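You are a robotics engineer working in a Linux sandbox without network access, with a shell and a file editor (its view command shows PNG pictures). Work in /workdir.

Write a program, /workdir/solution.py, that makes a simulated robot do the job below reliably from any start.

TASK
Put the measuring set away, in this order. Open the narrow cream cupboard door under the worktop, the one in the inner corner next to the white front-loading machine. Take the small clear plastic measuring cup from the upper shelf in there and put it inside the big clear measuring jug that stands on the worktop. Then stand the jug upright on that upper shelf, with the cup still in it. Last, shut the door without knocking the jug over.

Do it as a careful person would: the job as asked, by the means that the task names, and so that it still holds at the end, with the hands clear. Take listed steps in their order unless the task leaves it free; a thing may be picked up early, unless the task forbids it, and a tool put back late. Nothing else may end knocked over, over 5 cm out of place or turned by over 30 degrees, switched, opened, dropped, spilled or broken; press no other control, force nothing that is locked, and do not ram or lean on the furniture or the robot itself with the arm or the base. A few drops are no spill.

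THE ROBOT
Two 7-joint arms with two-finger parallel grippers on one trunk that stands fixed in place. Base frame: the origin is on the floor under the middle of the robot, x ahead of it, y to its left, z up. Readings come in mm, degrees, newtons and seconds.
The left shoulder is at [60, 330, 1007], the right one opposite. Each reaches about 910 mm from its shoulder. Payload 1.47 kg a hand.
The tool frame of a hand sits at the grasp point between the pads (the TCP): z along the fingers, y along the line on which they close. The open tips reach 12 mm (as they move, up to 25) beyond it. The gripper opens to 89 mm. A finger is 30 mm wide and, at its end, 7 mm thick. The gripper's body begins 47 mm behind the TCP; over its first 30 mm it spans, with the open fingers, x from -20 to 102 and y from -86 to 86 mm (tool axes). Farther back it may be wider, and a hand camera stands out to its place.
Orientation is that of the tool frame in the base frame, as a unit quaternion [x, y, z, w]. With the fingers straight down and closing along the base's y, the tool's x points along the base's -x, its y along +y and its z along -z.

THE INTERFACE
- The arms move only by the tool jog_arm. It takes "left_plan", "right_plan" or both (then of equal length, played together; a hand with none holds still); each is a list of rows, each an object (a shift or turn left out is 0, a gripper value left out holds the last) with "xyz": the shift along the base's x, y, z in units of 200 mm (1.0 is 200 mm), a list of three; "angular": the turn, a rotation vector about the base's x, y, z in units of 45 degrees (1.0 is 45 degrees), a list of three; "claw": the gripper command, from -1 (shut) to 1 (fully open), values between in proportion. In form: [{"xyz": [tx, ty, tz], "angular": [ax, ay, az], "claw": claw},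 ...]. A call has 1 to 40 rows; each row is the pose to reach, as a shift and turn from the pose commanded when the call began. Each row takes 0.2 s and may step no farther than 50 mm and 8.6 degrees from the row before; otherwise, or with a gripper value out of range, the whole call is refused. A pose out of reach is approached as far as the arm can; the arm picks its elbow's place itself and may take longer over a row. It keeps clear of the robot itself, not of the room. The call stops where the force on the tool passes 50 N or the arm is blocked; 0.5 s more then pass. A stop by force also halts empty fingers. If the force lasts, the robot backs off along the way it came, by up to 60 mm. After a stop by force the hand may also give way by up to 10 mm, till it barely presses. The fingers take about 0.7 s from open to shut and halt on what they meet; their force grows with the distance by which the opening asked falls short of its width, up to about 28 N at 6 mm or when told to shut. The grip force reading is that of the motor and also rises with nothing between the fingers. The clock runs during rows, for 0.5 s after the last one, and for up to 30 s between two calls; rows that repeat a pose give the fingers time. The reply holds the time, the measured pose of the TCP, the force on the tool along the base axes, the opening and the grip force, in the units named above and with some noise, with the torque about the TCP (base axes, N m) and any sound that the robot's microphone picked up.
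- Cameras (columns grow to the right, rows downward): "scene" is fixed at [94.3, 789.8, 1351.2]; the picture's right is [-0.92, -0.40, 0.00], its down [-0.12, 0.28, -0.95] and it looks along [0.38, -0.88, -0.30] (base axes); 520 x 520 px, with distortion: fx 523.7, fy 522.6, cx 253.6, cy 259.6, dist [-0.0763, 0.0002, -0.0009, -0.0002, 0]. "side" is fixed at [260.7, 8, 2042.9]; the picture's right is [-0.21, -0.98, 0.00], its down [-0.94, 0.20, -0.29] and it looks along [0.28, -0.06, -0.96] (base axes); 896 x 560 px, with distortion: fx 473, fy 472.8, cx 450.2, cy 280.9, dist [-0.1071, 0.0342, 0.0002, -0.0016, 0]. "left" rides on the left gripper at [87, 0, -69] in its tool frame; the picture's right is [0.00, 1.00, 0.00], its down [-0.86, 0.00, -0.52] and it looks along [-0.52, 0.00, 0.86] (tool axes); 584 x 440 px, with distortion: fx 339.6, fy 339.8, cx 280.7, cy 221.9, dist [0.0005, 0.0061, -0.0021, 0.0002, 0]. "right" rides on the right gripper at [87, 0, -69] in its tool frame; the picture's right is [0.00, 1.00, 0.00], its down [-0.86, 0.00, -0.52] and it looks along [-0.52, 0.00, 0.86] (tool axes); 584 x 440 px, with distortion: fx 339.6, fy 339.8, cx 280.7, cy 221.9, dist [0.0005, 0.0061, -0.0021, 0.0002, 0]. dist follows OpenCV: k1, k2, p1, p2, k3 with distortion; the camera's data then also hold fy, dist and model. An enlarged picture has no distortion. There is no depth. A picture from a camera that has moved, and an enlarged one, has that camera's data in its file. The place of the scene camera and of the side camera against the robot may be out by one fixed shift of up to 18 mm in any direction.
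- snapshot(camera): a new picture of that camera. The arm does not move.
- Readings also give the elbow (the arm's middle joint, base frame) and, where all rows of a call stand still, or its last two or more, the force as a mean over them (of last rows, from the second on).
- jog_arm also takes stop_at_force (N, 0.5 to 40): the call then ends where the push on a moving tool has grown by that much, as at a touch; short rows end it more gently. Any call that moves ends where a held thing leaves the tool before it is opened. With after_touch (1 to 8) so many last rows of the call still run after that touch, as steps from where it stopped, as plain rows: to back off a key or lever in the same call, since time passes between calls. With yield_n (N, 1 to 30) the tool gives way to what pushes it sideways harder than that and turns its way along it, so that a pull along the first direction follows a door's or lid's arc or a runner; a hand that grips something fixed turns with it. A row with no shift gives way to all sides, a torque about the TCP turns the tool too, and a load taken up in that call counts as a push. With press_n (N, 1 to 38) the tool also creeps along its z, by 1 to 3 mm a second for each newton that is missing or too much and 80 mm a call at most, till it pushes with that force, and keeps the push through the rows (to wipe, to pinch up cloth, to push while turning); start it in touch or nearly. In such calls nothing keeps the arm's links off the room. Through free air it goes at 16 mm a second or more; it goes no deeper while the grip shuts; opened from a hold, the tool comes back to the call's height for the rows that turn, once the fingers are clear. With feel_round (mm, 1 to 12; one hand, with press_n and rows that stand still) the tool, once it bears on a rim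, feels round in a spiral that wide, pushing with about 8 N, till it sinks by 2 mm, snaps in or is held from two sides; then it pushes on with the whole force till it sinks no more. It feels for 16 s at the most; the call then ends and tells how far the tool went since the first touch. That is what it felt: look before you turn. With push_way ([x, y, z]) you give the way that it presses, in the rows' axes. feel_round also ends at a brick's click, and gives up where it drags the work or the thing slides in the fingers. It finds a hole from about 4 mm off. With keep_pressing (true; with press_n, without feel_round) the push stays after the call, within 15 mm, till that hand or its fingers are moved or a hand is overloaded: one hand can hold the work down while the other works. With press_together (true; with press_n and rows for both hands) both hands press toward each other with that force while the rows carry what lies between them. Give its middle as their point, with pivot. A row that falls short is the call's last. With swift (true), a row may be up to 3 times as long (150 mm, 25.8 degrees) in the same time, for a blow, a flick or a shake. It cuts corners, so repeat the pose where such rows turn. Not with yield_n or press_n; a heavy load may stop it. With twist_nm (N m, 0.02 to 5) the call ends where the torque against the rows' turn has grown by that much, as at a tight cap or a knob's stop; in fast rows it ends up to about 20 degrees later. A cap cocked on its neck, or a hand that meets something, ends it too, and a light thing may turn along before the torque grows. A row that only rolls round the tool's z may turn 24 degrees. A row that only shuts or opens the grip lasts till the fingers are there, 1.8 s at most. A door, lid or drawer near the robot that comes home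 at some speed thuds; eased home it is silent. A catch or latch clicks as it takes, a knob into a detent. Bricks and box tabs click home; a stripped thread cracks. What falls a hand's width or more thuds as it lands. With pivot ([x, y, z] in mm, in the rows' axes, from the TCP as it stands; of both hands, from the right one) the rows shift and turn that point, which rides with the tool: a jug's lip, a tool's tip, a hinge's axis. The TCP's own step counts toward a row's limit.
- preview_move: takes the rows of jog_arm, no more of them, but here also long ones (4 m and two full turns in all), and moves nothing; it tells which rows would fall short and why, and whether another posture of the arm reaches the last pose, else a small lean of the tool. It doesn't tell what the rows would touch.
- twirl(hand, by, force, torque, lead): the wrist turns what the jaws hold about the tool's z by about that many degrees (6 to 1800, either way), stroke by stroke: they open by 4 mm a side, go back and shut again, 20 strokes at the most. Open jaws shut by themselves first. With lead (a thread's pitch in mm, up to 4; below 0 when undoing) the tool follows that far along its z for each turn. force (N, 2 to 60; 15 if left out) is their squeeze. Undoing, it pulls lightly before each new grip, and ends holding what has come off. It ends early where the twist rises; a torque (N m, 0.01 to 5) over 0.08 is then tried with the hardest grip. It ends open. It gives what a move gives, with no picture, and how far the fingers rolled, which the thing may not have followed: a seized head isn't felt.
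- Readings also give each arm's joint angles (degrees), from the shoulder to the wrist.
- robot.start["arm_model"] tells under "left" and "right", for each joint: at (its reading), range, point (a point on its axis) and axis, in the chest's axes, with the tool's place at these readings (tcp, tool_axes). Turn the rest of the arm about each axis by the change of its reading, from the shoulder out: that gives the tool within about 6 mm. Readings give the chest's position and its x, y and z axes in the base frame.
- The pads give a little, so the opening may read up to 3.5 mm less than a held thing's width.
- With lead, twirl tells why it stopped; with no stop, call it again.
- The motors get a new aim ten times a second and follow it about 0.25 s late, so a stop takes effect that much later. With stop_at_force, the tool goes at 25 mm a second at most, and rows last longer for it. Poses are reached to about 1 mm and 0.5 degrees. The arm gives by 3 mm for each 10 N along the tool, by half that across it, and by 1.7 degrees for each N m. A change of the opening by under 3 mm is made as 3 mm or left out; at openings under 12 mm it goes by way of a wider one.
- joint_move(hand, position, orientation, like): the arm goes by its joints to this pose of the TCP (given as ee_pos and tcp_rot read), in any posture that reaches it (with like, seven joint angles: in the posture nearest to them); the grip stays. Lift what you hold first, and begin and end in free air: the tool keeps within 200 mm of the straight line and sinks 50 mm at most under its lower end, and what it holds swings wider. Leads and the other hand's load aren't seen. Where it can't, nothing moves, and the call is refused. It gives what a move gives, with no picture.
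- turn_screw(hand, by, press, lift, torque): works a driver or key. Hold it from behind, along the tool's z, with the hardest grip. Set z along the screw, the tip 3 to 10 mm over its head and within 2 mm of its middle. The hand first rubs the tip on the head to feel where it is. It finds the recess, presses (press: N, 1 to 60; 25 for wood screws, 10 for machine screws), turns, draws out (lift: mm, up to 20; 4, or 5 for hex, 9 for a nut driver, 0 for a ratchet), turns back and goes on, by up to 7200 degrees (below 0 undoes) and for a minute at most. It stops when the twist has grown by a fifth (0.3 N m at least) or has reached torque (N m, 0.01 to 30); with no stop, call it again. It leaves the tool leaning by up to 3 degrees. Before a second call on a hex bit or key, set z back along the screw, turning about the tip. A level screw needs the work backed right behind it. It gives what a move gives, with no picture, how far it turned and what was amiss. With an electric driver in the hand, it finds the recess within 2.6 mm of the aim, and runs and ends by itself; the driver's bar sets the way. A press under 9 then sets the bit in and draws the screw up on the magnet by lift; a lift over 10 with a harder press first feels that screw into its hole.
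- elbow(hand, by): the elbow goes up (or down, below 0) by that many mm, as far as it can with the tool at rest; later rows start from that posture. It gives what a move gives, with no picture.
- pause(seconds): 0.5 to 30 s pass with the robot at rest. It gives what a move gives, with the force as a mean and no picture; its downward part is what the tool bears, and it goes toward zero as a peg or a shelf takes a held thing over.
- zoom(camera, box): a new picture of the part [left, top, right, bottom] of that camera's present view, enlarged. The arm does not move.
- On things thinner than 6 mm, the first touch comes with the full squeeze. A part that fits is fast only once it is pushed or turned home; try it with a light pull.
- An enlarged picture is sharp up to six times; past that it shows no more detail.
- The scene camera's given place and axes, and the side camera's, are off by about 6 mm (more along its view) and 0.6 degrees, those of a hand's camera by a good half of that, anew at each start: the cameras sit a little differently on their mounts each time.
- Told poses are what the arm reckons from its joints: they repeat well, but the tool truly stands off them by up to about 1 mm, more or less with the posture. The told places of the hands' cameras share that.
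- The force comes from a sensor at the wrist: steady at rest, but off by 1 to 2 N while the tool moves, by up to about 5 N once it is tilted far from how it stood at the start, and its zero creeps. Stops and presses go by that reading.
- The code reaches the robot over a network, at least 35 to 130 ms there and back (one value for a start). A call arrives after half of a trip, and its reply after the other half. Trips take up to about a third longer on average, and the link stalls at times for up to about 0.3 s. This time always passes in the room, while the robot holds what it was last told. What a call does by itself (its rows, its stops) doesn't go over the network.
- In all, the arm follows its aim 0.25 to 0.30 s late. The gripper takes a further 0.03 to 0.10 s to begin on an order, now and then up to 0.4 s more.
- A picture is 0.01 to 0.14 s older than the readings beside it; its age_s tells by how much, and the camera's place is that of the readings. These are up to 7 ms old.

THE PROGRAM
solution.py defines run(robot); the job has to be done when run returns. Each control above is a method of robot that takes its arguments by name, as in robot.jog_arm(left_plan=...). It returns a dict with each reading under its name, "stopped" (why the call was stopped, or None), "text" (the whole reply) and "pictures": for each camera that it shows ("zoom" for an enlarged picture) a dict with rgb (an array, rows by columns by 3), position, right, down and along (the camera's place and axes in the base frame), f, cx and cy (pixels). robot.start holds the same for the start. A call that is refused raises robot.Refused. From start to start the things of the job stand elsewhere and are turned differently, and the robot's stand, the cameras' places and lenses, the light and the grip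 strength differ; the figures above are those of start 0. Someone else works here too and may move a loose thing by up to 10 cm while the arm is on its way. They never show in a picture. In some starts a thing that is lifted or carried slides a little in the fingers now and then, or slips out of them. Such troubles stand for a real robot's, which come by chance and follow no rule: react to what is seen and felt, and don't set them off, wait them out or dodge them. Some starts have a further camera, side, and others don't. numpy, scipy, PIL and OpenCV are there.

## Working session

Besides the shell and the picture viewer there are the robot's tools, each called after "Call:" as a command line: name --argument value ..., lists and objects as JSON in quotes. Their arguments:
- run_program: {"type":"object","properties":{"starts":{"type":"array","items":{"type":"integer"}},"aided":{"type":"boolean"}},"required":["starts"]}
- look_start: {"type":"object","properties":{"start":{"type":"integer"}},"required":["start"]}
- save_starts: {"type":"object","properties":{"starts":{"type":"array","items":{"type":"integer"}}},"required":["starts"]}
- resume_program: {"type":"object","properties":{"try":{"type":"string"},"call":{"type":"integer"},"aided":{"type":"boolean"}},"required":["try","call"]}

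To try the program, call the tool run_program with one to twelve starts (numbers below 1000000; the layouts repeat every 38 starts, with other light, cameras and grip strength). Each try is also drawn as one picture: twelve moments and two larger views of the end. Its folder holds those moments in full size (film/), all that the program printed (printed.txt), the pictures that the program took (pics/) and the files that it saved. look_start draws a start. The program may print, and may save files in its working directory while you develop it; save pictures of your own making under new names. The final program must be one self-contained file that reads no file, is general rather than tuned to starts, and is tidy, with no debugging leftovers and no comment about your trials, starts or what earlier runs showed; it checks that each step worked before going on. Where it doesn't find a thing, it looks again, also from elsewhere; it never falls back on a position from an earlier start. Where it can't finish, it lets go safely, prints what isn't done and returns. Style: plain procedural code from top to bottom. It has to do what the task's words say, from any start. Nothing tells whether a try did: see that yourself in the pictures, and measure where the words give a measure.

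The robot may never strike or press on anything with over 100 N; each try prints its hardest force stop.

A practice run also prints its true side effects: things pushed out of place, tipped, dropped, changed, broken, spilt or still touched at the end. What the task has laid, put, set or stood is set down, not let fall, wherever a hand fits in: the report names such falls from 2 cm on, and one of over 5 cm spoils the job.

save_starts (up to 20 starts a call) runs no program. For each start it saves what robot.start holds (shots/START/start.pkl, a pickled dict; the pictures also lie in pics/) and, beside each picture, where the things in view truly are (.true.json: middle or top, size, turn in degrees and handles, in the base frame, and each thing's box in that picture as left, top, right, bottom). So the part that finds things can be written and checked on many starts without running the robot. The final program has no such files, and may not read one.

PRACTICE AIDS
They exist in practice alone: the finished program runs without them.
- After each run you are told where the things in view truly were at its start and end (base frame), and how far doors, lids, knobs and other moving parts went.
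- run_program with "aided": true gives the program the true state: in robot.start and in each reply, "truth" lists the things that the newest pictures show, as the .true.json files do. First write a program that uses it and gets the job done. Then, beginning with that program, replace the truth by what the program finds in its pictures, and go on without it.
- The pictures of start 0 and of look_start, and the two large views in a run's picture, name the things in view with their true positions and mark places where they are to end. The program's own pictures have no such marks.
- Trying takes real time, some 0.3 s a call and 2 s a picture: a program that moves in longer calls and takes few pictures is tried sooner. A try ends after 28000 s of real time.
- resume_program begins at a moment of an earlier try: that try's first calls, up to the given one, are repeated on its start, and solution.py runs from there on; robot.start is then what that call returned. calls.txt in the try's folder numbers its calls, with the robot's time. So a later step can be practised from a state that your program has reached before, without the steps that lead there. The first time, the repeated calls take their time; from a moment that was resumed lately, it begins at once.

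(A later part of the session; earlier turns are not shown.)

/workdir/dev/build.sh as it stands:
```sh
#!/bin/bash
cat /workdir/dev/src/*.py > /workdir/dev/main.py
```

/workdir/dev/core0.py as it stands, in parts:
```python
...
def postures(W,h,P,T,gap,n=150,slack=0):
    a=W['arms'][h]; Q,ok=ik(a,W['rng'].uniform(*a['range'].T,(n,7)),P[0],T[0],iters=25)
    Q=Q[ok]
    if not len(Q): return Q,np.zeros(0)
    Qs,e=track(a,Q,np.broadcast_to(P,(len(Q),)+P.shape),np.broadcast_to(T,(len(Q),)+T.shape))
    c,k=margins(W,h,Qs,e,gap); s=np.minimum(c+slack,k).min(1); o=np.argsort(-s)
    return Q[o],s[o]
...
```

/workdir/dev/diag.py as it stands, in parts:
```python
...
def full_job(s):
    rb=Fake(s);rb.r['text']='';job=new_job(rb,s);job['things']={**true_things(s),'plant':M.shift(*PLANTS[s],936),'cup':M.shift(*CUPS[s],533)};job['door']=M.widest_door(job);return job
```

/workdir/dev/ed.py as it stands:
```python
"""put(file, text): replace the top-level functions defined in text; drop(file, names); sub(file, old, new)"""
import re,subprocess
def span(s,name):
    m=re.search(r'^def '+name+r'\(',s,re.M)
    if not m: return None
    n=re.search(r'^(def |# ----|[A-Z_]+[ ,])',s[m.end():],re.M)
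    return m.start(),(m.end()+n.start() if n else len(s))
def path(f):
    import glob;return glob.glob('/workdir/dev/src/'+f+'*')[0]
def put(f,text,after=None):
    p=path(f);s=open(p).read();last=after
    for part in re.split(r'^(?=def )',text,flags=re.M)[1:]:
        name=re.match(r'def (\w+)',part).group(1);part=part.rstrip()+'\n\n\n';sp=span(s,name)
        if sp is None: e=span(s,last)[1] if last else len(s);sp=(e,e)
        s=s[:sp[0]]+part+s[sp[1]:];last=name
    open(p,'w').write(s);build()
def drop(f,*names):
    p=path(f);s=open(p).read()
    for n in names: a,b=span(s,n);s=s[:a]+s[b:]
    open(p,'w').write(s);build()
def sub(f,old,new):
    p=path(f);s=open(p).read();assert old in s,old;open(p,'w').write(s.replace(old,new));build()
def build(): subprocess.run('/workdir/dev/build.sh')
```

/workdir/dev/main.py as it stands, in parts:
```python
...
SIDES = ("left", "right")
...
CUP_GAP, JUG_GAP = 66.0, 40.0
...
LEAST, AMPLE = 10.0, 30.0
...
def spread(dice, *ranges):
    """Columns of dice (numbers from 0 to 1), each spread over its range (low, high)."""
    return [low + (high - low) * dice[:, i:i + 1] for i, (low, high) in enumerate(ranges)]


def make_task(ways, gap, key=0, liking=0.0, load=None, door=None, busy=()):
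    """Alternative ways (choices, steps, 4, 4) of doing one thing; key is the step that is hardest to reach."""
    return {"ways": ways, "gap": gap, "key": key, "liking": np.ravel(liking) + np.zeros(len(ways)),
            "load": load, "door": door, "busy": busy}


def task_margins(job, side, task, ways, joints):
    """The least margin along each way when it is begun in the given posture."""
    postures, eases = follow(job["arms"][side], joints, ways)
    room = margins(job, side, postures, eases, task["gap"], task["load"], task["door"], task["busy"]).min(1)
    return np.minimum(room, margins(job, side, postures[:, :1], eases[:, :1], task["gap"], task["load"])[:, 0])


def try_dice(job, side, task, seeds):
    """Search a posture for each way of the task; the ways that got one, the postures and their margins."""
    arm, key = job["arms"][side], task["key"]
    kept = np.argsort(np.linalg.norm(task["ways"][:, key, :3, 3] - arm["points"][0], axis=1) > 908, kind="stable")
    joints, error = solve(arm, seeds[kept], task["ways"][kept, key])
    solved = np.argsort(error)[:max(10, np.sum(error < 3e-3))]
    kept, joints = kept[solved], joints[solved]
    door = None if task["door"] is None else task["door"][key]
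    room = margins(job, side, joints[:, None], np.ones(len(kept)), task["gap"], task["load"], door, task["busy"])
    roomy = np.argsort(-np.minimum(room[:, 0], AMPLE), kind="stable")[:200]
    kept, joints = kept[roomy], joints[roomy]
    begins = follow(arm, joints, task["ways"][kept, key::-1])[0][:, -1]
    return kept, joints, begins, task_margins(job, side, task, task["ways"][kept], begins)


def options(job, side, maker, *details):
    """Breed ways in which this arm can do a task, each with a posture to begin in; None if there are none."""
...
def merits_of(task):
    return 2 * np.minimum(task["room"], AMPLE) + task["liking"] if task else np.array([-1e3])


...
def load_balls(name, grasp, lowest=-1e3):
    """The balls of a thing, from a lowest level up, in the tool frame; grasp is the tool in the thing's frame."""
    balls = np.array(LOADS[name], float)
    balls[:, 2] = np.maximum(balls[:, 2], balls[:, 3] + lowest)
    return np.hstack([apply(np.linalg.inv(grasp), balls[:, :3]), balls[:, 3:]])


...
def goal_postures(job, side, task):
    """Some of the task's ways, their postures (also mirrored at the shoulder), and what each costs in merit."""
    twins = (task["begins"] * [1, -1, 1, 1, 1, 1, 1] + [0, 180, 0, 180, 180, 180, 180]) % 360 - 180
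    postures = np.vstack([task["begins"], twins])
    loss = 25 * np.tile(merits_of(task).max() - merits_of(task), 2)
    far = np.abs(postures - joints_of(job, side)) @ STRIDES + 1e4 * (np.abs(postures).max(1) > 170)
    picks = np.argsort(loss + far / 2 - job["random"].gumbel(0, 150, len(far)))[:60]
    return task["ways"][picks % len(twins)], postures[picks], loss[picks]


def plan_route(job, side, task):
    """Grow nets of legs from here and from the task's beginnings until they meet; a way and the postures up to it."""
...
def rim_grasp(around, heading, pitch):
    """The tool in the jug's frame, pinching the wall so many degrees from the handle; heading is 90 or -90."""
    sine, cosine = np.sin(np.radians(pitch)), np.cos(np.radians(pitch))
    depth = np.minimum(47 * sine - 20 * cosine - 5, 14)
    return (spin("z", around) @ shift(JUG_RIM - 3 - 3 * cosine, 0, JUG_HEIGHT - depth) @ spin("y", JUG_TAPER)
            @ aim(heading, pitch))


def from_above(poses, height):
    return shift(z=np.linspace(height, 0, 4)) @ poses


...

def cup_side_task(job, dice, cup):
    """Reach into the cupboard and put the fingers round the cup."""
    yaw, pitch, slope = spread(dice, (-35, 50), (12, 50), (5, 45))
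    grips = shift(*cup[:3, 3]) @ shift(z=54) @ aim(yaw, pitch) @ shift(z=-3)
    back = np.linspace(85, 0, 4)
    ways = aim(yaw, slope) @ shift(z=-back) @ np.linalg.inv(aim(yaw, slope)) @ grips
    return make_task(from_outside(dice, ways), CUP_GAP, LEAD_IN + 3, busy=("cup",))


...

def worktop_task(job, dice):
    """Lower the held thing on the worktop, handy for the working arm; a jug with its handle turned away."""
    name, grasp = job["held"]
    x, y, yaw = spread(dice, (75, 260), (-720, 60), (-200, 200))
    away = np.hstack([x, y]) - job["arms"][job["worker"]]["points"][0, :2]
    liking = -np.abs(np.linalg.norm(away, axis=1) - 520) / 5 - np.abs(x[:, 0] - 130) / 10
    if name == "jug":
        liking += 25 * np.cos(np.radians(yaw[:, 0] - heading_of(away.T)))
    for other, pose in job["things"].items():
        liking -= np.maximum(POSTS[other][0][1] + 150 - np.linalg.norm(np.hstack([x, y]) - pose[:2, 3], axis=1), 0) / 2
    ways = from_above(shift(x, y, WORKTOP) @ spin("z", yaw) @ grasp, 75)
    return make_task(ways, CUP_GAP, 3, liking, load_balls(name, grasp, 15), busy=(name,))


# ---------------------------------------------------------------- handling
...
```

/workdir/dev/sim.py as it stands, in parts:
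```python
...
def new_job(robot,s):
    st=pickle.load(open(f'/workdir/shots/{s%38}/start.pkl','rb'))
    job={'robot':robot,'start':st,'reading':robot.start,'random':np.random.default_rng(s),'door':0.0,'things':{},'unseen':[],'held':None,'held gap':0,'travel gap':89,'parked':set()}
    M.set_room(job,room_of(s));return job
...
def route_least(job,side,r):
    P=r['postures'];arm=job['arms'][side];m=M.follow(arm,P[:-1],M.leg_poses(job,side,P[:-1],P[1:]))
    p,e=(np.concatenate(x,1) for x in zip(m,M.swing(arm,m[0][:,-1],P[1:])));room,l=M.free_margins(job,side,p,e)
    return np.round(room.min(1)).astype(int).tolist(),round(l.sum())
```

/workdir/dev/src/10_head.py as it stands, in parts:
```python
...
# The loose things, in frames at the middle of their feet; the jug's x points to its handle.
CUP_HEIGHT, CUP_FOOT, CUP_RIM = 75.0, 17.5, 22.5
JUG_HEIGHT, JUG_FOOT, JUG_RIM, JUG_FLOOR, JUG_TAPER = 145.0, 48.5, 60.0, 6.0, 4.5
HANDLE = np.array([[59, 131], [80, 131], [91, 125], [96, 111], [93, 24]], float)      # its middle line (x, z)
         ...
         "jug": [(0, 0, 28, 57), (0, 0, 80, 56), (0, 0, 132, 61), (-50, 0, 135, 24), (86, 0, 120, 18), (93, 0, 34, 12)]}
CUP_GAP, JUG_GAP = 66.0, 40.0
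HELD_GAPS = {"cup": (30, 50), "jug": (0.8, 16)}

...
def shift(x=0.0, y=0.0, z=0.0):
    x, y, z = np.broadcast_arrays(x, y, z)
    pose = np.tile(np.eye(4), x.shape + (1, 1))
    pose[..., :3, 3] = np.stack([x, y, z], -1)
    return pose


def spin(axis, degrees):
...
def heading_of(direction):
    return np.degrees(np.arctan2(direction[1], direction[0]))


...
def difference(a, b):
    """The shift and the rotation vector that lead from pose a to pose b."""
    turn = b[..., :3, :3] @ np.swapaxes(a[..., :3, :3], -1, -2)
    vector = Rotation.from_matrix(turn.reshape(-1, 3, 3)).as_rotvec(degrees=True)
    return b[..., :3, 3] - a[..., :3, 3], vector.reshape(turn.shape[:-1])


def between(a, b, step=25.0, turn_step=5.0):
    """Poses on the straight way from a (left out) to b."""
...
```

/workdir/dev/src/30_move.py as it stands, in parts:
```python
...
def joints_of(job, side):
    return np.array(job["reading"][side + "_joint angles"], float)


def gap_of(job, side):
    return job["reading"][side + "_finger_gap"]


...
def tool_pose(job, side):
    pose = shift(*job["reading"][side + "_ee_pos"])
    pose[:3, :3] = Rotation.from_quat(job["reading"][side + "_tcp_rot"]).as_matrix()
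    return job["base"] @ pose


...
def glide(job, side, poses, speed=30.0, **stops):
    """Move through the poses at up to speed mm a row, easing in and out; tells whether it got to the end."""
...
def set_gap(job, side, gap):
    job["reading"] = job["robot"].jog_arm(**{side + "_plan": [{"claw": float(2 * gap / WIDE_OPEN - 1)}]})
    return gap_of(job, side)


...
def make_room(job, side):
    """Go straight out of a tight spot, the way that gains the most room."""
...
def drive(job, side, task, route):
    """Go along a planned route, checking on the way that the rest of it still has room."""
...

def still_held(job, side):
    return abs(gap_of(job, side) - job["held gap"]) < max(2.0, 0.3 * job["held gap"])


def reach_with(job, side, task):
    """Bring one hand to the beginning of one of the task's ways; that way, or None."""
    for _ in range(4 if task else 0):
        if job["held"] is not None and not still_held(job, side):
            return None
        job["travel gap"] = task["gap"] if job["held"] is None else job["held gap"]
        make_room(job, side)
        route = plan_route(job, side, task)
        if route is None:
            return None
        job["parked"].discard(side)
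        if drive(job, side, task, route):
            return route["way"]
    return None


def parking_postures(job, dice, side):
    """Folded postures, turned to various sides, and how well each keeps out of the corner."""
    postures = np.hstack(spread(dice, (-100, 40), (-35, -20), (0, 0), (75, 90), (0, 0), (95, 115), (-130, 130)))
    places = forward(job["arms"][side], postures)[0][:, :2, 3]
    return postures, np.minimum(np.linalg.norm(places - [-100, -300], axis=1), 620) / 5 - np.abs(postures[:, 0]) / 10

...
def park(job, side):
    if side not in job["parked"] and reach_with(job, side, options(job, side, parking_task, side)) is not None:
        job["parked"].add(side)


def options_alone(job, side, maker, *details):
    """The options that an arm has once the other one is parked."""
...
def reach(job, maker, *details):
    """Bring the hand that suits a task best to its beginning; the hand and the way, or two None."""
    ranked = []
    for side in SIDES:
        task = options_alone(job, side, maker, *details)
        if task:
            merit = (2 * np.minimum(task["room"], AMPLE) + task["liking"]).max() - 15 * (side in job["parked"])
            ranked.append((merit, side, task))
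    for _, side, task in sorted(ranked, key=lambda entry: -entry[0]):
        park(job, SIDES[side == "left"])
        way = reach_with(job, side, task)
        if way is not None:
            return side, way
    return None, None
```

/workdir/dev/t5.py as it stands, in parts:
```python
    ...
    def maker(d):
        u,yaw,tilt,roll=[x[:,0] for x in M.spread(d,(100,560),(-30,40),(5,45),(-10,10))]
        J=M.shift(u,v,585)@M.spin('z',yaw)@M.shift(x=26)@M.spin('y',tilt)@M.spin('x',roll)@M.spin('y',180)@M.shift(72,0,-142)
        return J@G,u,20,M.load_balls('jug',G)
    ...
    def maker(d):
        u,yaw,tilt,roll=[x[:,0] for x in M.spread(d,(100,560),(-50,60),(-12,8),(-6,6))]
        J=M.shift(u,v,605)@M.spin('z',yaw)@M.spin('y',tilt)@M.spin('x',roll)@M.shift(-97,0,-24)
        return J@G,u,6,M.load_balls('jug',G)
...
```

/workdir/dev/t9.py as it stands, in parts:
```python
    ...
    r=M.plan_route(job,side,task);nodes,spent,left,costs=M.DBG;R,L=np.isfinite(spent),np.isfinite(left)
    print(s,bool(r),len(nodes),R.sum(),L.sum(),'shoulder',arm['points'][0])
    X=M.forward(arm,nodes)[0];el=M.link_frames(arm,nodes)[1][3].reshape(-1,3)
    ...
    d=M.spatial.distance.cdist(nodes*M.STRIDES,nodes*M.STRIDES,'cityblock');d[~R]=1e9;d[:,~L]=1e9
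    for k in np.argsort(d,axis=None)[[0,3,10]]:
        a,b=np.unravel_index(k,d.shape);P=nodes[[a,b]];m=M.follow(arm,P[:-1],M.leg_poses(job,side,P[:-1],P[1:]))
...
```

```bash
cd /workdir/dev; export OMP_NUM_THREADS=1; cat > src/70_steps.py <<'E'
# ---------------------------------------------------------------- handling

def aimed_anew(job, side, name, task, way):
    """Look at a thing once more; the way corrected for where it stands now, or None if that won't do."""
    planned = job["things"][name]
    if not locate(job, side, name):
        return None
    corrected = job["things"][name] @ np.linalg.inv(planned) @ way
    return corrected if still_fits(job, side, task, way, corrected) else None


def still_fits(job, side, task, way, corrected):
    room = task_margins(job, side, task, np.concatenate([between(way[0], corrected[0], 8, 2), corrected])[None],
                        joints_of(job, side))[0]
    return room > LEAST - 4 and np.linalg.norm(difference(way[-1], corrected[-1])[0]) < 30


def pick(job, side, name, task):
    """Grip a thing and lift it; tells whether it is in the hand."""
    park(job, SIDES[side == "left"])
    way = reach_with(job, side, task)
    if way is None or not glide(job, side, way[:-3]):
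        return False
    last = aimed_anew(job, side, name, task, way[-4:])
    if last is not None:
        if glide(job, side, last[0]) and glide(job, side, last[1:], stop_at_force=4) and set_gap(job, side, 0) > 3:
            job["held"] = name, np.linalg.inv(job["things"].pop(name)) @ last[-1]
            glide(job, side, shift(z=np.array([12, 8, 4, 0])) @ last[::-1], 12)
        else:
            set_gap(job, side, task["gap"])
            glide(job, side, last[0], 20)
    glide(job, side, way[-4::-1], 20)
    return still_held(job, side)


def lower(job, side, way, gap):
    """Carry the held thing along the way until it stands, let go and draw back; tells whether that was done."""
    if not glide(job, side, way[:-2], 20) or not still_held(job, side):
        glide(job, side, way[0], 20)
        return False
    glide(job, side, [way[-2], shift(z=-5) @ way[-1]], 5, stop_at_force=2.5)
    arrived = still_held(job, side) and np.linalg.norm(difference(tool_pose(job, side), way[-1])[0]) < 25
    if arrived:
        (name, grasp), job["held"] = job["held"], None
        stands = way[-1] @ np.linalg.inv(grasp)
        job["things"][name] = shift(*stands[:3, 3]) @ spin("z", heading_of(stands[:, 0]))
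        set_gap(job, side, gap)
    glide(job, side, way[-2::-1], 20)
    return arrived


def set_aside(job, side):
    """Stand the held thing on the worktop; tells whether it stands there."""
    name, gap = job["held"][0], gap_of(job, side)
    way = reach_with(job, side, options(job, side, worktop_task))
    opening = JUG_GAP if name == "jug" else CUP_GAP if gap > 20 else PINCH_GAP
    return way is not None and lower(job, side, way, opening) and locate(job, side, name)


def rim_grasps(arounds, headings, pitches):
    return [part.ravel() for part in np.meshgrid(np.r_[-arounds, arounds], headings, pitches, indexing="ij")]


def restage_jug(job):
    """Move the jug to where the working arm can do more with it."""
    around, heading, pitch = rim_grasps(np.arange(50, 111, 10), (-90, 90), np.arange(30, 91, 10))
    for side in sorted(SIDES, key=lambda s: s != job["worker"]):
        task = options_alone(job, side, jug_task, rim_grasp(around, heading, pitch), np.minimum(pitch, 60) / 3)
        if task:
            return pick(job, side, "jug", task) and set_aside(job, side)
    return False


def choose_worker(job):
    """The arm that reaches the shelf best does the handling; note where it best takes the cup."""
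    spots = [(side, shift(x, y, SHELF)) for side in SIDES for x in (110, 160) for y in (-230, -170)]
    merits = [merits_of(options_alone(job, side, cup_side_task, spot)).max()
              - np.linalg.norm(difference(spot, job["things"]["cup"])[0]) / 10 for side, spot in spots]
    job["worker"], job["handy spot"] = spots[np.argmax(merits)]


def hook_cup(job, side):
    """With the jug in the hand, draw the cup by the jug's handle to the handy spot."""
    for _ in range(3):
        grasp = job["held"][1]
        task = options(job, side, hook_task, grasp, job["handy spot"][:3, 3])
        way = reach_with(job, side, task)
        if way is None or not measure_grasp(job, side):
            return
        corrected = way @ np.linalg.inv(grasp) @ job["held"][1]
        if still_fits(job, side, task, way, corrected):
            if glide(job, side, corrected[:LEAD_IN + 2], 16):
                if glide(job, side, corrected[LEAD_IN + 2:LEAD_IN + 4], stop_at_force=2.5):
                    glide(job, side, corrected[LEAD_IN + 4:], 8)
                    job["things"]["cup"] = job["handy spot"]
                else:
                    glide(job, side, corrected[LEAD_IN + 1::-1], 16)
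            return


def draw_cup_near(job):
    """Borrow the jug to draw the cup to where the fingers get round it, and put the jug back."""
    side, goal, grasps, merits = job["worker"], job["handy spot"][:3, 3], [], []
    for around, pitch in ((95, 36), (85, 30), (80, 25), (105, 25)):
        for grasp in rim_grasp(np.array([-around, around]), np.array([90, -90]), pitch):
            grasps.append(grasp)
            merits.append(merits_of(options_alone(job, side, hook_task, grasp, goal)).max())
        if max(merits) > 4 * LEAST:
            break
    print("hook", merits)
    if max(merits) < 0:
        return False
    good = np.array(merits) > 0.75 * max(merits)
    task = options_alone(job, side, jug_task, np.array(grasps)[good], np.array(merits)[good])
    if not task:
        restage_jug(job)
    elif pick(job, side, "jug", task):
        hook_cup(job, side)
        if still_held(job, side):
            set_aside(job, side)
    return True


def fetch_cup(job):
    """Take the cup from the shelf and stand it on the worktop; False if it is out of all reach."""
    side = job["worker"]
    task = options_alone(job, side, cup_side_task, job["things"]["cup"])
    print("direct", merits_of(task).max())
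    if merits_of(task).max() < 3 * LEAST and draw_cup_near(job):
        return True
    if pick(job, side, "cup", task):
        set_aside(job, side)
    return task is not None


def lower_cup_into_jug(job):
    """Take the cup from the worktop by its wall and stand it in the jug; tells whether it stands there."""
    side = job["worker"]
    if not pick(job, side, "cup", options_alone(job, side, cup_top_task)):
        return False
    for _ in range(3):
        task = options(job, side, into_jug_task)
        way = reach_with(job, side, task)
        way = None if way is None else aimed_anew(job, side, "jug", task, way)
        if way is not None and lower(job, side, way, PINCH_GAP):
            return locate(job, side, "cup")
        if not still_held(job, side) or "jug" not in job["things"]:
            break
    if still_held(job, side):
        set_aside(job, side)
    return False


def nest_cup(job):
    """Bring the cup from the shelf into the jug."""
    for _ in range(10):
        if job["held"] is not None or not (know(job, "jug") and know(job, "cup")):
            return False
        if job["worker"] is None:
            choose_worker(job)
        if job["things"]["cup"][2, 3] < WORKTOP_UNDERSIDE:
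            if not fetch_cup(job):
                return False
        elif not options_alone(job, job["worker"], into_jug_task):
            restage_jug(job)
        elif lower_cup_into_jug(job):
            del job["things"]["cup"]
            return True
    return False


def shelve_jug(job):
    """Stand the jug on the upper shelf."""
    side = job["worker"]
    around, heading, pitch = rim_grasps(np.arange(50, 106, 5), (-90, 90), (32, 42))
    merits = np.zeros(len(around))
    for kind in sorted(set(zip(heading, pitch))):
        task = options_alone(job, side, shelf_task, rim_grasp(-kind[0], *kind))
        merits[(heading == kind[0]) & (pitch == kind[1])] = merits_of(task).max() + kind[1] / 2
    print("shelf", np.unique(merits))
    good = merits > max(merits.max() - 25, 0)
    for _ in range(5 if good.any() else 0):
        if job["held"] is not None or not know(job, "jug"):
            return False
        task = options_alone(job, side, jug_task, rim_grasp(around, heading, pitch)[good], merits[good])
        if not task:
            restage_jug(job)
        elif pick(job, side, "jug", task):
            way = reach_with(job, side, options(job, side, shelf_task, job["held"][1]))
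            if way is not None and lower(job, side, way, JUG_GAP):
                return locate(job, side, "jug")
            if still_held(job, side):
                set_aside(job, side)
    return False


E
python - <<'E'
from ed import *
put('30','''
def still_held(job, side):
    """Whether the hand holds something; a thing that has slipped out is forgotten."""
    if gap_of(job, side) < 1.5:
        job["held"] = None
    return job["held"] is not None


def reach_with(job, side, task):
    """Bring one hand to the beginning of one of the task's ways; that way, or None."""
    loaded = job["held"] is not None
    for _ in range(4 if task else 0):
        job["travel gap"] = gap_of(job, side) if loaded else task["gap"]
        make_room(job, side)
        route = plan_route(job, side, task) or plan_route(job, side, task)
        if route is None:
            return None
        job["parked"].discard(side)
        arrived = drive(job, side, task, route)
        if loaded and not still_held(job, side):
            return None
        if arrived:
            return route["way"]
    return None
''')
sub('30','merit = (2 * np.minimum(task["room"], AMPLE) + task["liking"]).max() - 15 * (side in job["parked"])\n            ranked.append((merit, side, task))','ranked.append((merits_of(task).max() - 15 * (side in job["parked"]), side, task))')
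put('60','''
def wall_grasp(yaw):
    """The tool in the cup's frame, pinching the cup's wall from above."""
    return spin("z", yaw) @ shift(CUP_RIM - 5, 0, CUP_HEIGHT + 4) @ spin("y", CUP_TAPER) @ aim(90, 90)


def cup_top_task(job, dice):
    """Come down on the cup, with one finger in it."""
    yaw, = spread(dice, (-200, 200))
    return make_task(from_above(job["things"]["cup"] @ wall_grasp(yaw), 66), PINCH_GAP, 3, busy=("cup",))


def into_jug_task(job, dice):
    """Lower the hand with the cup into the middle of the jug, best spread along its spout; high up it may lean."""
    yaw, toward, lean = spread(dice, (-200, 200), (-200, 200), (0, 20))
    leaning = spin("z", toward) @ spin("y", lean * [1, 0.6, 0.2, 0, 0]) @ spin("z", -toward)
    heights = JUG_FLOOR + np.array([172, 120, 70, 35, 0])
    ways = (job["things"]["jug"] @ shift(-2, 0, heights + CUP_HEIGHT) @ leaning @ spin("z", yaw)
            @ shift(1 - CUP_RIM, 0, -CUP_HEIGHT) @ wall_grasp(0))
    return make_task(ways, PINCH_GAP, 4, -25 * np.abs(np.sin(np.radians(yaw))) - lean / 3, busy=("jug",))
''',after='cup_side_task')
put('60','''
def worktop_task(job, dice):
    """Lower the held thing on the worktop, handy for the working arm; a jug with its handle turned away."""
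    name, grasp = job["held"]
    x, y, yaw = spread(dice, (60 if name == "jug" else 30, 260), (-720, 60), (-200, 200))
    away = np.hstack([x, y]) - job["arms"][job["worker"]]["points"][0, :2]
    liking = -((np.linalg.norm(away, axis=1) - 520) / 15) ** 2 - np.abs(x[:, 0] - 110) / 8 - np.abs(y[:, 0] + 250) / 20
    if name == "jug":
        liking += 25 * np.cos(np.radians(yaw[:, 0] - heading_of(away.T)))
    for other, pose in job["things"].items():
        liking -= np.maximum(POSTS[other][0][1] + 130 - np.linalg.norm(np.hstack([x, y]) - pose[:2, 3], axis=1), 0) / 2
    ways = from_above(shift(x, y, WORKTOP) @ spin("z", yaw) @ grasp, 75)
    return make_task(ways, CUP_GAP, 3, liking, load_balls(name, grasp, 15), busy=(name,))
''')
sub('10','CUP_HEIGHT, CUP_FOOT, CUP_RIM = 75.0, 17.5, 22.5','CUP_HEIGHT, CUP_FOOT, CUP_RIM, CUP_TAPER = 75.0, 17.5, 22.5, 3.8')
sub('10','CUP_GAP, JUG_GAP = 66.0, 40.0\nHELD_GAPS = {"cup": (30, 50), "jug": (0.8, 16)}','CUP_GAP, JUG_GAP, PINCH_GAP = 66.0, 40.0, 26.0')
sub('10','60.0, 6.0, 4.5','60.0, 4.0, 4.5')
E
cat > t6.py <<'E'
from diag import *
import sys,io,contextlib
np.set_printoptions(precision=0,suppress=True,linewidth=200)
pr=M.plan_route
def plan(job,side,task):
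    r=pr(job,side,task);print(r and min(route_least(job,side,r)[0]),end=' ')
    if not r: pickle.dump(({k:v for k,v in job.items() if k not in('robot','start')},side,task),open(f'/tmp/prob{s}.pkl','wb'))
    return r
M.plan_route=plan
M.locate=lambda job,side,name:True
M.know=lambda job,name:name in job['things']
M.measure_grasp=lambda job,side:True
M.print=lambda a,b: print(a,np.round(np.max(b)),end=' ')
pk=M.pick
def pick(job,side,name,task):
    job['robot'].width=42 if task and task['gap']==66 else 8;print('|'+side[0].upper()+name,'' if task else 'NOTASK',end='');return pk(job,side,name,task)
M.pick=pick
for s in [int(a) for a in sys.argv[1:]]:
    job=full_job(s%38);job['random']=np.random.default_rng(s);job['worker']=None;t=time.time();o=io.StringIO()
    with contextlib.redirect_stdout(o): ok=M.nest_cup(job) and M.shelve_jug(job)
    print(s,ok,round(job['robot'].r['clock']),round(time.time()-t),o.getvalue()[:260],flush=True)
E
rm /tmp/prob*; (timeout 570 python t6.py $(seq 0 2 36) > /tmp/a.txt 2>&1 & timeout 570 python t6.py $(seq 1 2 37) > /tmp/b.txt 2>&1; wait); sort -n /tmp/a.txt /tmp/b.txt
```

```text
0 True 177 19 direct 60.0 |Rcup 60 54 37 |Rjug 41 35 |Rcup 46 28 shelf 103.0 |Rjug 53 35 
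1 True 144 14 direct 60.0 |Rcup 57 32 33 |Rcup 35 30 shelf 105.0 |Rjug 40 31 
2 False 6 5 direct -1000.0 hook -1000.0 |Rcup NOTASK49 
3 True 158 16 direct 54.0 |Rcup 58 31 11 |Rjug 42 40 |Rcup 33 24 shelf 105.0 |Rjug 47 24 
4 True 113 14 direct 60.0 |Rcup 58 33 24 |Rcup 29 28 shelf 104.0 |Rjug 42 22 
5 True 225 50 direct -1000.0 hook 41.0 |Rjug 59 36 12 None None 45 direct -1000.0 hook 46.0 |Rjug 52 16 31 direct 60.0 |Rcup 35 36 |Rcup 34 28 shelf 105.0 |Rjug 55 11 
6 True 226 39 direct -1000.0 hook 24.0 |Rjug 60 42 45 direct -1000.0 hook 27.0 |Rjug 33 12 11 direct 60.0 |Rcup 34 32 |Rcup 42 29 shelf 104.0 |Rjug 52 35 
7 True 333 160 direct -1000.0 hook 57.0 |Rjug 65 38 30 direct -1000.0 hook 56.0 |Rjug 35 None None 46 direct -1000.0 hook 57.0 |Rjug 52 None None 44 direct -1000.0 hook 57.0 |Rjug 52 None None 46 direct -1000.0 hook 57.0 |Rjug 52 None None 46 direct -1000.0 hook 56.0 |Rjug 5
8 False 218 116 direct -1000.0 hook 33.0 |Rjug 65 42 30 direct -1000.0 hook 35.0 |Rjug 42 46 direct -1000.0 hook 33.0 |Rjug 38 37 direct -1000.0 hook 34.0 |Rjug 38 43 direct -1000.0 hook 39.0 |Rjug 42 43 direct -1000.0 hook 33.0 |Rjug 42 29 direct -1000.0 hook 38.0 |Rjug 38 4
9 False 7 5 direct -1000.0 hook -1000.0 |Rcup NOTASK64 
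10 False 97 66 direct -1000.0 hook 18.0 |Rjug 64 27 46 direct -1000.0 hook 18.0 |Rjug 50 46 direct -1000.0 hook 43.0 |Rjug 50 40 direct -1000.0 hook 34.0 |Rjug 44 None None 36 direct -1000.0 hook -1000.0 |Rcup NOTASK
11 False 88 26 direct -1000.0 hook 58.0 |Rjug 62 51 17 42 direct 60.0 |Rcup 40 None None 
12 False 7 11 direct -1000.0 hook -1000.0 |Rcup NOTASK64 
13 True 214 30 direct -1000.0 hook 57.0 |Ljug 62 52 20 36 direct 60.0 |Lcup 41 11 |Lcup 32 27 shelf 106.0 |Ljug 48 21 
14 True 315 139 direct -1000.0 hook 42.0 |Rjug 50 45 36 direct -1000.0 hook 50.0 |Rjug 35 None None 46 direct -1000.0 hook 44.0 |Rjug 47 None None 38 direct -1000.0 hook 42.0 |Rjug 52 None None 41 direct -1000.0 hook 43.0 |Rjug 52 None None 45 direct -1000.0 hook 50.0 |Rjug 5
15 True 223 29 direct -1000.0 hook 49.0 |Rjug 64 42 37 direct -1000.0 hook 41.0 |Rjug 28 15 25 direct 60.0 |Rcup 38 38 |Rcup 30 27 shelf 106.0 |Rjug 36 19 
16 True 277 68 direct -1000.0 hook 30.0 |Rjug 62 40 33 direct -1000.0 hook 37.0 |Rjug 43 41 direct -1000.0 hook 32.0 |Rjug 45 46 direct -1000.0 hook 39.0 |Rjug 31 31 35 direct 60.0 |Rcup 37 30 |Rcup 45 26 shelf 105.0 |Rjug 44 11 
17 True 236 34 direct -1000.0 hook 48.0 |Rjug 63 34 37 direct -1000.0 hook 52.0 |Rjug 30 20 24 direct 60.0 |Rcup 34 32 |Rcup 36 27 shelf 106.0 |Rjug 34 22 
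18 True 280 58 direct -1000.0 hook 47.0 |Rjug 62 46 45 direct -1000.0 hook 56.0 |Rjug 34 39 direct -1000.0 hook 51.0 |Rjug 37 38 direct -1000.0 hook 42.0 |Rjug 35 22 17 direct 60.0 |Rcup 49 34 |Rcup 31 27 shelf 105.0 |Rjug 44 17 
19 False 7 7 direct -1000.0 hook -1000.0 |Rcup NOTASK57 
20 False 31 18 direct 60.0 |Rcup 61 39 None None 
21 True 207 23 direct 27.0 hook 58.0 |Rjug 58 42 46 direct 28.0 hook 59.0 |Rjug 47 37 36 direct 60.0 |Rcup 41 28 |Rcup 40 28 shelf 101.0 |Rjug 45 32 
22 True 121 14 direct 60.0 |Rcup 47 35 49 |Rcup 42 28 shelf 104.0 |Rjug 51 11 
23 True 186 29 direct -1000.0 hook 24.0 |Rjug 51 58 35 26 direct 60.0 |Rcup 33 34 |Rcup 33 28 shelf 102.0 |Rjug 54 33 
25 True 161 17 direct 54.0 |Rcup 63 41 34 |Rjug 32 25 |Rcup 46 22 shelf 105.0 |Rjug 45 13 
27 True 203 28 direct -1000.0 hook 42.0 |Rjug 63 33 12 12 direct 60.0 |Rcup 31 42 |Rcup 36 22 shelf 104.0 |Rjug 47 16 
29 True 117 12 direct 60.0 |Rcup 61 28 60 |Rcup 30 30 shelf 102.0 |Rjug 42 29 
31 True 180 20 direct -1000.0 hook 41.0 |Rjug 46 39 33 33 direct 60.0 |Rcup 31 15 |Rcup 31 28 shelf 105.0 |Rjug 52 43 
33 True 147 17 direct 60.0 |Rcup 68 55 35 |Rjug 32 25 |Rcup 15 18 shelf 100.0 |Rjug 48 32 
35 True 235 30 direct -1000.0 hook 42.0 |Rjug 46 31 39 direct -1000.0 hook 44.0 |Rjug 51 16 31 direct 60.0 |Rcup 40 42 |Rcup 33 26 shelf 104.0 |Rjug 50 17 
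```

```bash
cd /workdir/dev; export OMP_NUM_THREADS=1; sed -i "s/print(s,bool(r),/print(s,nodes[M.np.argmin(spent)],M.tool_pose(job,side)[:3,3],bool(r),/; s/\[\[0,3,10\]\]/[[0,5]]/" t9.py; ls /tmp/prob*; python t9.py 7 14 11 20 5
```

```text
/tmp/prob10.pkl
/tmp/prob11.pkl
/tmp/prob14.pkl
/tmp/prob20.pkl
/tmp/prob37.pkl
/tmp/prob5.pkl
/tmp/prob7.pkl
7 [ 65. -30. -44. 128. -80.  37.  68.] [  31. -230. 1160.] False 1561 891 420 shoulder [-279. -667. 1007.]
 leads tcp [-455. -543.  718.] [ 138.  -97. 1346.] elbow [-518. -885.  984.] [ -24. -373. 1305.] 
 reached [-602. -606.  724.] [ 216.    8. 1542.] [-522. -949. 1061.] [   9. -456. 1305.]
   250 [ 97. -35. -34. 146.  46.  15. -79.] [102. -30. -31. 138.  96. -48. -93.] [-430. -215. 1090.] [-218. -225. 1110.] miss 880  56
   325 [ 37. -41.  25. 145.  55.  17. -48.] [ 30. -31.  27. 141. 126. -50. -92.] [-418. -230. 1159.] [-150. -351. 1108.] miss 881  56
14 [ 64. -52. -50. 135. -98.  51.  79.] [ 130. -358. 1164.] False 1561 942 378 shoulder [-279. -667. 1007.]
 leads tcp [-502. -472.  711.] [ 108. -104. 1356.] elbow [-494. -845.  967.] [  12. -378. 1305.] 
 reached [-552. -612.  887.] [ 264.  -36. 1578.] [-561. -960. 1051.] [   0. -575. 1305.]
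   234 [ 75. -33. -18. 138.  34.  13. -43.] [ 74. -31. -17. 137.  99. -46. -85.] [-365. -182. 1201.] [-128. -263. 1151.] miss 811  56
   282 [ 44. -41.  -9. 147.  51.  17. -58.] [ 45. -38. -19. 136. 104. -48. -96.] [-205. -225. 1170.] [  61. -434. 1174.] miss 819  56
11 [  71.   58.  -33.  132. -132.   35. -153.] [ -57. -297.  620.] False 1561 102 1033 shoulder [-279. -667. 1007.]
 leads tcp [ -554. -1269.   771.] [ 362.  -16. 1510.] elbow [-525. -964.  999.] [   8. -426. 1305.] 
 reached [-336. -451.  620.] [ -57.  -84. 1247.] [-516. -682.  960.] [-361. -391. 1248.]
   449 [  79.   43.  -30.  137. -150.   41. -161.] [ 82.  33. -32. 127. -59.  47. 144.] [-184. -212.  675.] [-162. -214.  771.] miss 1463 room=-116 trunk=-88 limit=-366 ease=-420 24
   497 [  71.   58.  -33.  132. -132.   35. -153.] [ 82.  33. -32. 127. -59.  47. 144.] [ -57. -297.  620.] [-162. -214.  771.] miss 954 room=-52 limit=-361 ease=-453 30
20 [  88.   64.  -44.  137. -142.   46. -140.] [ -55. -247.  687.] False 1561 154 1076 shoulder [-279. -667. 1007.]
 leads tcp [-580. -792.  827.] [ 273.  118. 1563.] elbow [-546. -912.  968.] [   7. -369. 1305.] 
 reached [-347. -614.  578.] [ 289.   12. 1280.] [-530. -675.  966.] [-188. -376. 1229.]
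   389 [ 142.   55.  -92.  157. -147.   13. -144.] [139.  60. -95. 155. -52.   7. 127.] [-130. -299.  874.] [-129. -256.  903.] miss 803 room=-107 trunk=-25 self1=19 self2=-71 limit=-261 ease=-402 28
   440 [ 142.   55.  -92.  157. -147.   13. -144.] [ 142.   54. -101.  153.   -9.  -16.   65.] [-130. -299.  874.] [-203. -162. 1007.] miss 1460 room=-49 trunk=-65 self2=-77 limit=-678 ease=-431 32
5 [ 35. -49.  22. 155.  37.  13. -27.] [-288. -299. 1142.] False 1561 814 518 shoulder [-229. -717. 1007.]
 leads tcp [-383. -459.  681.] [  84. -119. 1323.] elbow [-464. -847.  930.] [ -85. -425. 1304.] 
 reached [-553. -636.  970.] [ 202.  -98. 1535.] [-509. -974. 1034.] [ -12. -636. 1304.]
   303 [  9. -32.  58. 136.  45.   5. -21.] [ 12. -30.  53. 135. 136. -50. -88.] [-416. -212. 1128.] [-179. -378. 1087.] miss 808  61
   323 [ 59. -16. -13. 119.  46.  27. -64.] [ 73.  -8. -11. 119. 110. -47. -93.] [-258. -153. 1206.] [-143. -233. 1132.] miss 1112  56
```

```bash
cd /workdir/dev; export OMP_NUM_THREADS=1; python - <<'E'
from ed import *
put('20','''
def best_of_each_kind(postures, merit, count):
    """The best postures, shared out among the ways in which the wrist can be bent and wound."""
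    order = np.argsort(-merit)
    kinds = (postures[order, 4:] > 0) @ [1, 2, 4]
    ranks = (kinds[:, None] == np.arange(8)).cumsum(0)[np.arange(len(order)), kinds]
    return order[np.argsort(ranks * 150 / count - merit[order])[:count]]


def options(job, side, maker, *details):
    """Breed ways in which this arm can do a task, each with a posture to begin in; None if there are none."""
    random = job["random"]
    dice, seeds = random.random((2000, 8)), random.uniform(*job["arms"][side]["range"], (2000, 7))
    stock = job["stock"].get((side, maker), np.zeros((0, 15)))[-300:]
    dice[:len(stock)], seeds[:len(stock)] = stock[:, :8], stock[:, 8:]
    pool = []
    for generation in range(12):
        task = maker(job, dice, *details)
        kept, joints, begins, room = try_dice(job, side, task, seeds)
        pool.append((dice[kept], joints, begins, room, task["ways"][kept], task["liking"][kept]))
        dice, joints, begins, room, ways, liking = (np.concatenate(part) for part in zip(*pool))
        merit = 2 * np.minimum(room, AMPLE) + (liking - liking.max()) * (room.max() > LEAST + 3)
        parents = best_of_each_kind(joints, merit + random.gumbel(0, 3, len(room)), 30)
        job["stock"][side, maker] = np.vstack([stock, np.hstack([dice, joints])[parents]])
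        if generation > 1 and (np.sum(room > AMPLE) > 120 or room.max() < min(-50 + 8 * generation, 0)):
            break
        parents = np.resize(parents, 200)
        dice = 1 - np.abs(1 - np.abs(dice[parents] + random.normal(size=(200, 8)) * random.uniform(0, 0.15, (200, 1))))
        seeds = joints[parents] + random.normal(size=(200, 7)) * random.uniform(0, 20, (200, 1))
    good = room > LEAST
    if not good.any():
        return None
    return {**task, "ways": ways[good], "liking": liking[good], "begins": begins[good], "room": room[good]}
''',after='try_dice')
put('20','''
def followed_by(task, next_task):
    """The task, with each posture liked as well as its wrist leads on to the next task."""
    if not task or not next_task:
        return None
    apart = spatial.distance.cdist(task["begins"][:, 4:], next_task["begins"][:, 4:], "cityblock")
    return {**task, "liking": task["liking"] + (merits_of(next_task) - np.maximum(apart - 150, 0) / 4).max(1)}
''',after='merits_of')
sub('20','picks = np.argsort(loss + far / 2 - job["random"].gumbel(0, 150, len(far)))[:60]','picks = best_of_each_kind(postures, job["random"].gumbel(0, 6, len(far)) - (loss + far / 2) / 25, 70)')
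put('70','''
def draw_cup_near(job):
    """Borrow the jug to draw the cup to where the fingers get round it, and put the jug back."""
    side, hooks, takes = job["worker"], [], []
    for around, pitch in ((95, 36), (85, 30), (80, 25), (105, 25)):
        for grasp in rim_grasp(np.array([-around, around]), np.array([90, -90]), pitch):
            hooks.append(options_alone(job, side, hook_task, grasp, job["handy spot"][:3, 3]))
            takes.append(followed_by(hooks[-1] and options_alone(job, side, jug_task, grasp[None]), hooks[-1]))
        if merits_of(best_task(hooks)).max() > 4 * LEAST:
            break
    print("hook", merits_of(best_task(hooks)).max())
    if not any(hooks):
        return False
    if merits_of(best_task(takes)).max() < merits_of(best_task(hooks)).max() + 2 * LEAST:
        restage_jug(job)
    elif pick(job, side, "jug", best_task(takes)):
        hook_cup(job, side)
        if still_held(job, side):
            set_aside(job, side)
    return True


def shelve_jug(job):
    """Stand the jug on the upper shelf."""
    side, arounds = job["worker"], np.r_[-105:-49:5, 50:106:5]
    kinds = [(heading, pitch) for pitch in (42, 32) for heading in (-90, 90)]
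    shelvings = [options_alone(job, side, shelf_task, rim_grasp(-heading, heading, pitch)) for heading, pitch in kinds]
    print("shelf", merits_of(best_task(shelvings)).max())
    for _ in range(5 if any(shelvings) else 0):
        if job["held"] is not None or not know(job, "jug"):
            return False
        task = best_task([followed_by(options_alone(job, side, jug_task, rim_grasp(arounds, *kind)), shelving)
                          for kind, shelving in zip(kinds, shelvings)])
        if not task:
            restage_jug(job)
        elif pick(job, side, "jug", task):
            way = reach_with(job, side, options(job, side, shelf_task, job["held"][1]))
            if way is not None and lower(job, side, way, JUG_GAP):
                return locate(job, side, "jug")
            if still_held(job, side):
                set_aside(job, side)
    return False


def restage_jug(job):
    """Move the jug to where the working arm can do more with it."""
    grasps = rim_grasp(*(part.ravel() for part in np.meshgrid(np.r_[-110:-49:10, 50:111:10], (-90, 90), np.r_[30:91:10])))
    for side in sorted(SIDES, key=lambda s: s != job["worker"]):
        task = options_alone(job, side, jug_task, grasps)
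        if task:
            return pick(job, side, "jug", task) and set_aside(job, side)
    return False
''')
drop('70','rim_grasps')
put('20','''
def best_task(tasks):
    return max(tasks, key=lambda task: merits_of(task).max())
''',after='merits_of')
put('60','''
def jug_task(job, dice, grasps):
    """Come down on the jug's rim in one of the grasps, the steeper the better."""
    chosen = grasps[(dice[:, 0] * 0.9999 * len(grasps)).astype(int)]
    ways = from_above(job["things"]["jug"] @ chosen[:, None], 80)
    return make_task(ways, JUG_GAP, 3, -30 * (chosen[:, 2, 2] + 0.5), busy=("jug",))
''')
t=open('sim.py').read().replace("'parked':set()}","'parked':set(),'stock':{},'worker':None}");open('sim.py','w').write(t)
E
sed -i "s/not in('robot','start')/not in('robot','start','stock')/" t6.py
cat > all6.sh <<'E'
#!/bin/bash
export OMP_NUM_THREADS=1; cd /workdir/dev; rm -f /tmp/prob* /tmp/o6_*; echo "$@" | tr ' ' '\n' | xargs -P2 -I{} sh -c 'timeout 200 python t6.py {} > /tmp/o6_{} 2>&1'; sort -n /tmp/o6_* | sed 's/direct -1000.0 //g; s/direct 60.0 //g; s/\.0 / /g'
E
chmod +x all6.sh; ./all6.sh 5 6 7 8 10 11 12 14 16 18 20 21 24 26 28 30 32 34 36 37
```

```text
5 True 229 61 hook 51 |Rjug 57 50 None None 37 hook 52 |Rjug 52 17 30 |Rcup 30 25 |Rcup 37 25 shelf 89 |Rjug 44 34 
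6 True 221 52 hook 31 |Rjug 60 43 46 hook 31 |Rjug 37 15 29 |Rcup 35 33 |Rcup 30 25 shelf 89 |Rjug 53 24 
8 False 215 150 hook 40 |Rjug 66 42 34 hook 40 |Rjug 41 37 hook 40 |Rjug 39 41 hook 40 |Rjug 38 39 hook 40 |Rjug 38 27 hook 41 |Rjug 43 46 hook 41 |Rjug 45 4
10 True 225 41 hook 47 |Rjug 65 29 30 30 |Rcup 33 31 |Rcup 37 27 shelf 90 |Rjug 38 28 
11 True 188 27 hook 59 |Rjug 62 51 30 38 |Rcup 37 38 |Rcup 33 27 shelf 91 |Rjug 48 26 
12 False 7 15 hook -1000 |Rcup NOTASK61 
16 True 259 54 hook 42 |Rjug 66 34 39 hook 43 |Rjug 43 32 hook 43 |Rjug 46 21 14 |Rcup 35 43 |Rcup 46 23 shelf 90 |Rjug 47 12 
18 True 220 42 hook 41 |Rjug 60 39 25 hook 42 |Rjug 31 30 39 |Rcup 35 34 |Rcup 23 29 shelf 89 |Rjug 55 10 
20 True 163 18 |Rcup 62 40 20 |Rjug 46 32 |Rcup 41 24 shelf 90 |Rjug 49 29 
21 True 216 26 direct 28 hook 58 |Rjug 64 41 36 direct 28 hook 58 |Rjug 33 37 35 |Rcup 28 35 |Rcup 34 26 shelf 88 |Rjug 36 34 
24 True 168 20 |Rcup 66 66 41 |Rjug 37 35 |Rcup 36 21 shelf 89 |Rjug 41 30 
26 True 144 21 |Lcup 58 25 42 |Lcup 44 31 shelf 90 |Ljug 54 30 
28 True 204 34 hook 56 |Rjug 70 36 44 hook 57 |Rjug 51 24 30 |Rcup 33 37 |Rcup 34 25 shelf 85 |Rjug 35 30 
30 True 157 20 direct 43 |Rcup 51 39 47 |Rjug 49 39 |Rcup 34 27 shelf 89 |Rjug 53 18 
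32 True 236 50 hook 43 |Rjug 63 42 46 hook 43 |Rjug 34 12 19 |Rcup 36 29 |Rcup 38 32 shelf 90 |Rjug 36 18 
34 True 126 21 |Rcup 59 50 34 |Rcup 31 32 shelf 90 |Rjug 33 19 
36 True 240 35 hook 58 |Rjug 61 39 38 hook 58 |Rjug 46 36 22 33 27 |Rcup 49 44 |Rcup 46 27 shelf 89 |Rjug 36 30 
37 True 118 19 |Rcup 56 44 31 |Rcup 43 32 shelf 89 |Rjug 43 22 
```

```bash
cd /workdir/dev; export OMP_NUM_THREADS=1; python - <<'E'
from ed import *
put('60','''
def worktop_task(job, dice, name, grasp, wish=None):
    """Lower a thing on the worktop, handy for the working arm, clear of other things and near a wished pose."""
    x, y, yaw = spread(dice, (60 if name == "jug" else 30, 260), (-720, 60), (-200, 200))
    stands, places = shift(x, y, WORKTOP) @ spin("z", yaw), np.hstack([x, y])
    away = np.linalg.norm(places - job["arms"][job["worker"]]["points"][0, :2], axis=1)
    liking = -((away - 520) / 15) ** 2 - np.abs(places - [110, -250]) @ [1 / 8, 1 / 20]
    for other, pose in job["things"].items():
        if other != name:
            liking -= np.maximum(POSTS[other][0][1] + 130 - np.linalg.norm(places - pose[:2, 3], axis=1), 0) / 2
    if wish is not None:
        liking -= unlikeness(stands[:, 0], wish)
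    return make_task(from_above(stands @ grasp, 75), CUP_GAP, 3, liking, load_balls(name, grasp, 15), busy=(name,))


def unlikeness(a, b):
    move, turn = difference(a, b)
    return np.linalg.norm(move, axis=-1) / 4 + np.linalg.norm(turn, axis=-1)
''')
put('70','''
def set_aside(job, side, wish=None):
    """Stand the held thing on the worktop; tells whether it stands there."""
    name, gap = job["held"][0], gap_of(job, side)
    way = reach_with(job, side, options(job, side, worktop_task, *job["held"], wish))
    opening = JUG_GAP if name == "jug" else CUP_GAP if gap > 20 else PINCH_GAP
    return way is not None and lower(job, side, way, opening) and locate(job, side, name)


def handy_pose(job, grasp, next_task):
    """How the jug had best stand to be taken in this grasp for the next task; None if no pose will do."""
    task = followed_by(options_alone(job, job["worker"], worktop_task, "jug", grasp), next_task)
    if not task:
        return None
    poses = task["ways"][np.argsort(-merits_of(task))[:20], -1] @ np.linalg.inv(grasp)
    return poses[np.argmin(np.minimum(unlikeness(poses[:, None], poses), 40).sum(1))]


def restage_jug(job, wish=None):
    """Move the jug to where the working arm can do more with it."""
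    grasps = rim_grasp(*(part.ravel() for part in np.meshgrid(np.r_[-110:-49:10, 50:111:10], (-90, 90), np.r_[30:91:10])))
    for side in sorted(SIDES, key=lambda s: s != job["worker"]):
        task = options_alone(job, side, jug_task, grasps)
        if task:
            return pick(job, side, "jug", task) and set_aside(job, side, wish)
    return False


def draw_cup_near(job):
    """Borrow the jug to draw the cup to where the fingers get round it, and put the jug back."""
    side, grasps, hooks, takes = job["worker"], [], [], []
    for around, pitch in ((95, 36), (85, 30), (80, 25), (105, 25)):
        for grasp in rim_grasp(np.array([-around, around]), np.array([90, -90]), pitch):
            grasps.append(grasp)
            hooks.append(options_alone(job, side, hook_task, grasp, job["handy spot"][:3, 3]))
            takes.append(followed_by(hooks[-1] and options_alone(job, side, jug_task, grasp[None]), hooks[-1]))
        if merits_of(best_task(takes)).max() > 2 * AMPLE + 4 * LEAST:
            break
    best = np.argmax([merits_of(hook).max() for hook in hooks])
    print("hook", [f"{merits_of(h).max():.0f}/{merits_of(t).max():.0f}" + "-+"[int(h["begins"][merits_of(h).argmax(), 5] > 0)] for h, t in zip(hooks, takes) if h])
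    if not hooks[best]:
        return False
    if merits_of(best_task(takes)).max() < 2 * AMPLE + merits_of(hooks[best]).max() / 3:
        restage_jug(job, handy_pose(job, grasps[best], hooks[best]))
    elif pick(job, side, "jug", best_task(takes)):
        hook_cup(job, side)
        if still_held(job, side):
            set_aside(job, side)
    return True
''')
sub('70','merits_of(task).max() < 3 * LEAST','merits_of(task).max() < 2.4 * LEAST')
E
sed -i "s/^M.print=.*/M.print=lambda a,b: print(a,' '.join(b).replace('-1000','x') if a=='hook' else np.round(np.max(b)),end=' ')/" t6.py;  ./all6.sh 5 6 7 8 14 16 18 32
```

```text
5 True 260 124 hook 29/x+ 34/46- 43/x- 51/94- 40/x- 37/64- 50/x- 51/x- |Rjug 59 42 None None 46 hook 30/x+ 36/48- 47/x- 51/94- 42/x- 41/80- 51/x- 55/x- |Rjug 52 None None 45 hook 30/x+ 36/59- 49/x- 51/96- 43/x- 41/83- 52/x- 55/x- 
6 True 216 52 hook 20/x+ 26/x+ 31/x+ 24/x- |Rjug 60 42 39 hook 22/82+ 26/84+ 32/90+ 24/82- |Rjug 36 33 28 |Rcup 32 40 |Rcup 38 31 shelf 91 |Rjug 45 29 
7 True 251 66 hook 34/x+ 39/x- 53/x- 58/x- 56/x- 57/x- 52/x- 58/x- |Rjug 62 38 44 hook 36/x+ 39/90- 53/x- 58/108- |Rjug 32 None 20 25 |Rcup 39 13 |Rcup 35 29 shelf 90 |Rjug 31 11 
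8 True 249 63 hook 32/x+ 40/x+ 35/x+ 31/x+ |Rjug 74 41 17 hook 33/93+ 40/97+ 39/x+ 32/x+ |Rjug 48 16 15 |Rcup 37 33 |Rcup 34 29 shelf 91 |Rjug 55 13 
14 False 302 137 hook 44/x- 33/55- 55/x- 21/44- 57/x- 45/63- |Rjug 50 43 32 hook 44/104- 37/97- |Rjug 34 26 34 |Rcup 33 22 |Rcup 26 24 shelf 91 |Rjug 37 None None 46 |Rjug 50 None None 46 |Rjug 50 None None 46 |Rjug 50 None None 46 |
16 True 241 51 hook 42/x- 32/x- 40/x- 40/x- 25/x- |Rjug 66 34 35 hook 43/103- 32/91- |Rjug 28 22 21 |Rcup 32 37 |Rcup 31 23 shelf 89 |Rjug 38 13 
18 True 267 68 hook 41/x- 24/x- 42/x- 23/x- 41/x- |Rjug 59 43 34 hook 42/x- 29/85- 45/x- 36/89- 46/89- |Rjug 36 None 23 29 |Rcup 11 27 |Rcup 30 29 shelf 90 |Rjug 22 19 
32 True 214 47 hook 18/x+ 28/x+ 43/x+ 29/x+ 26/x+ |Rjug 58 32 24 hook 32/92+ 43/101+ |Rjug 29 17 14 |Rcup 34 34 |Rcup 33 28 shelf 89 |Rjug 36 18 
```

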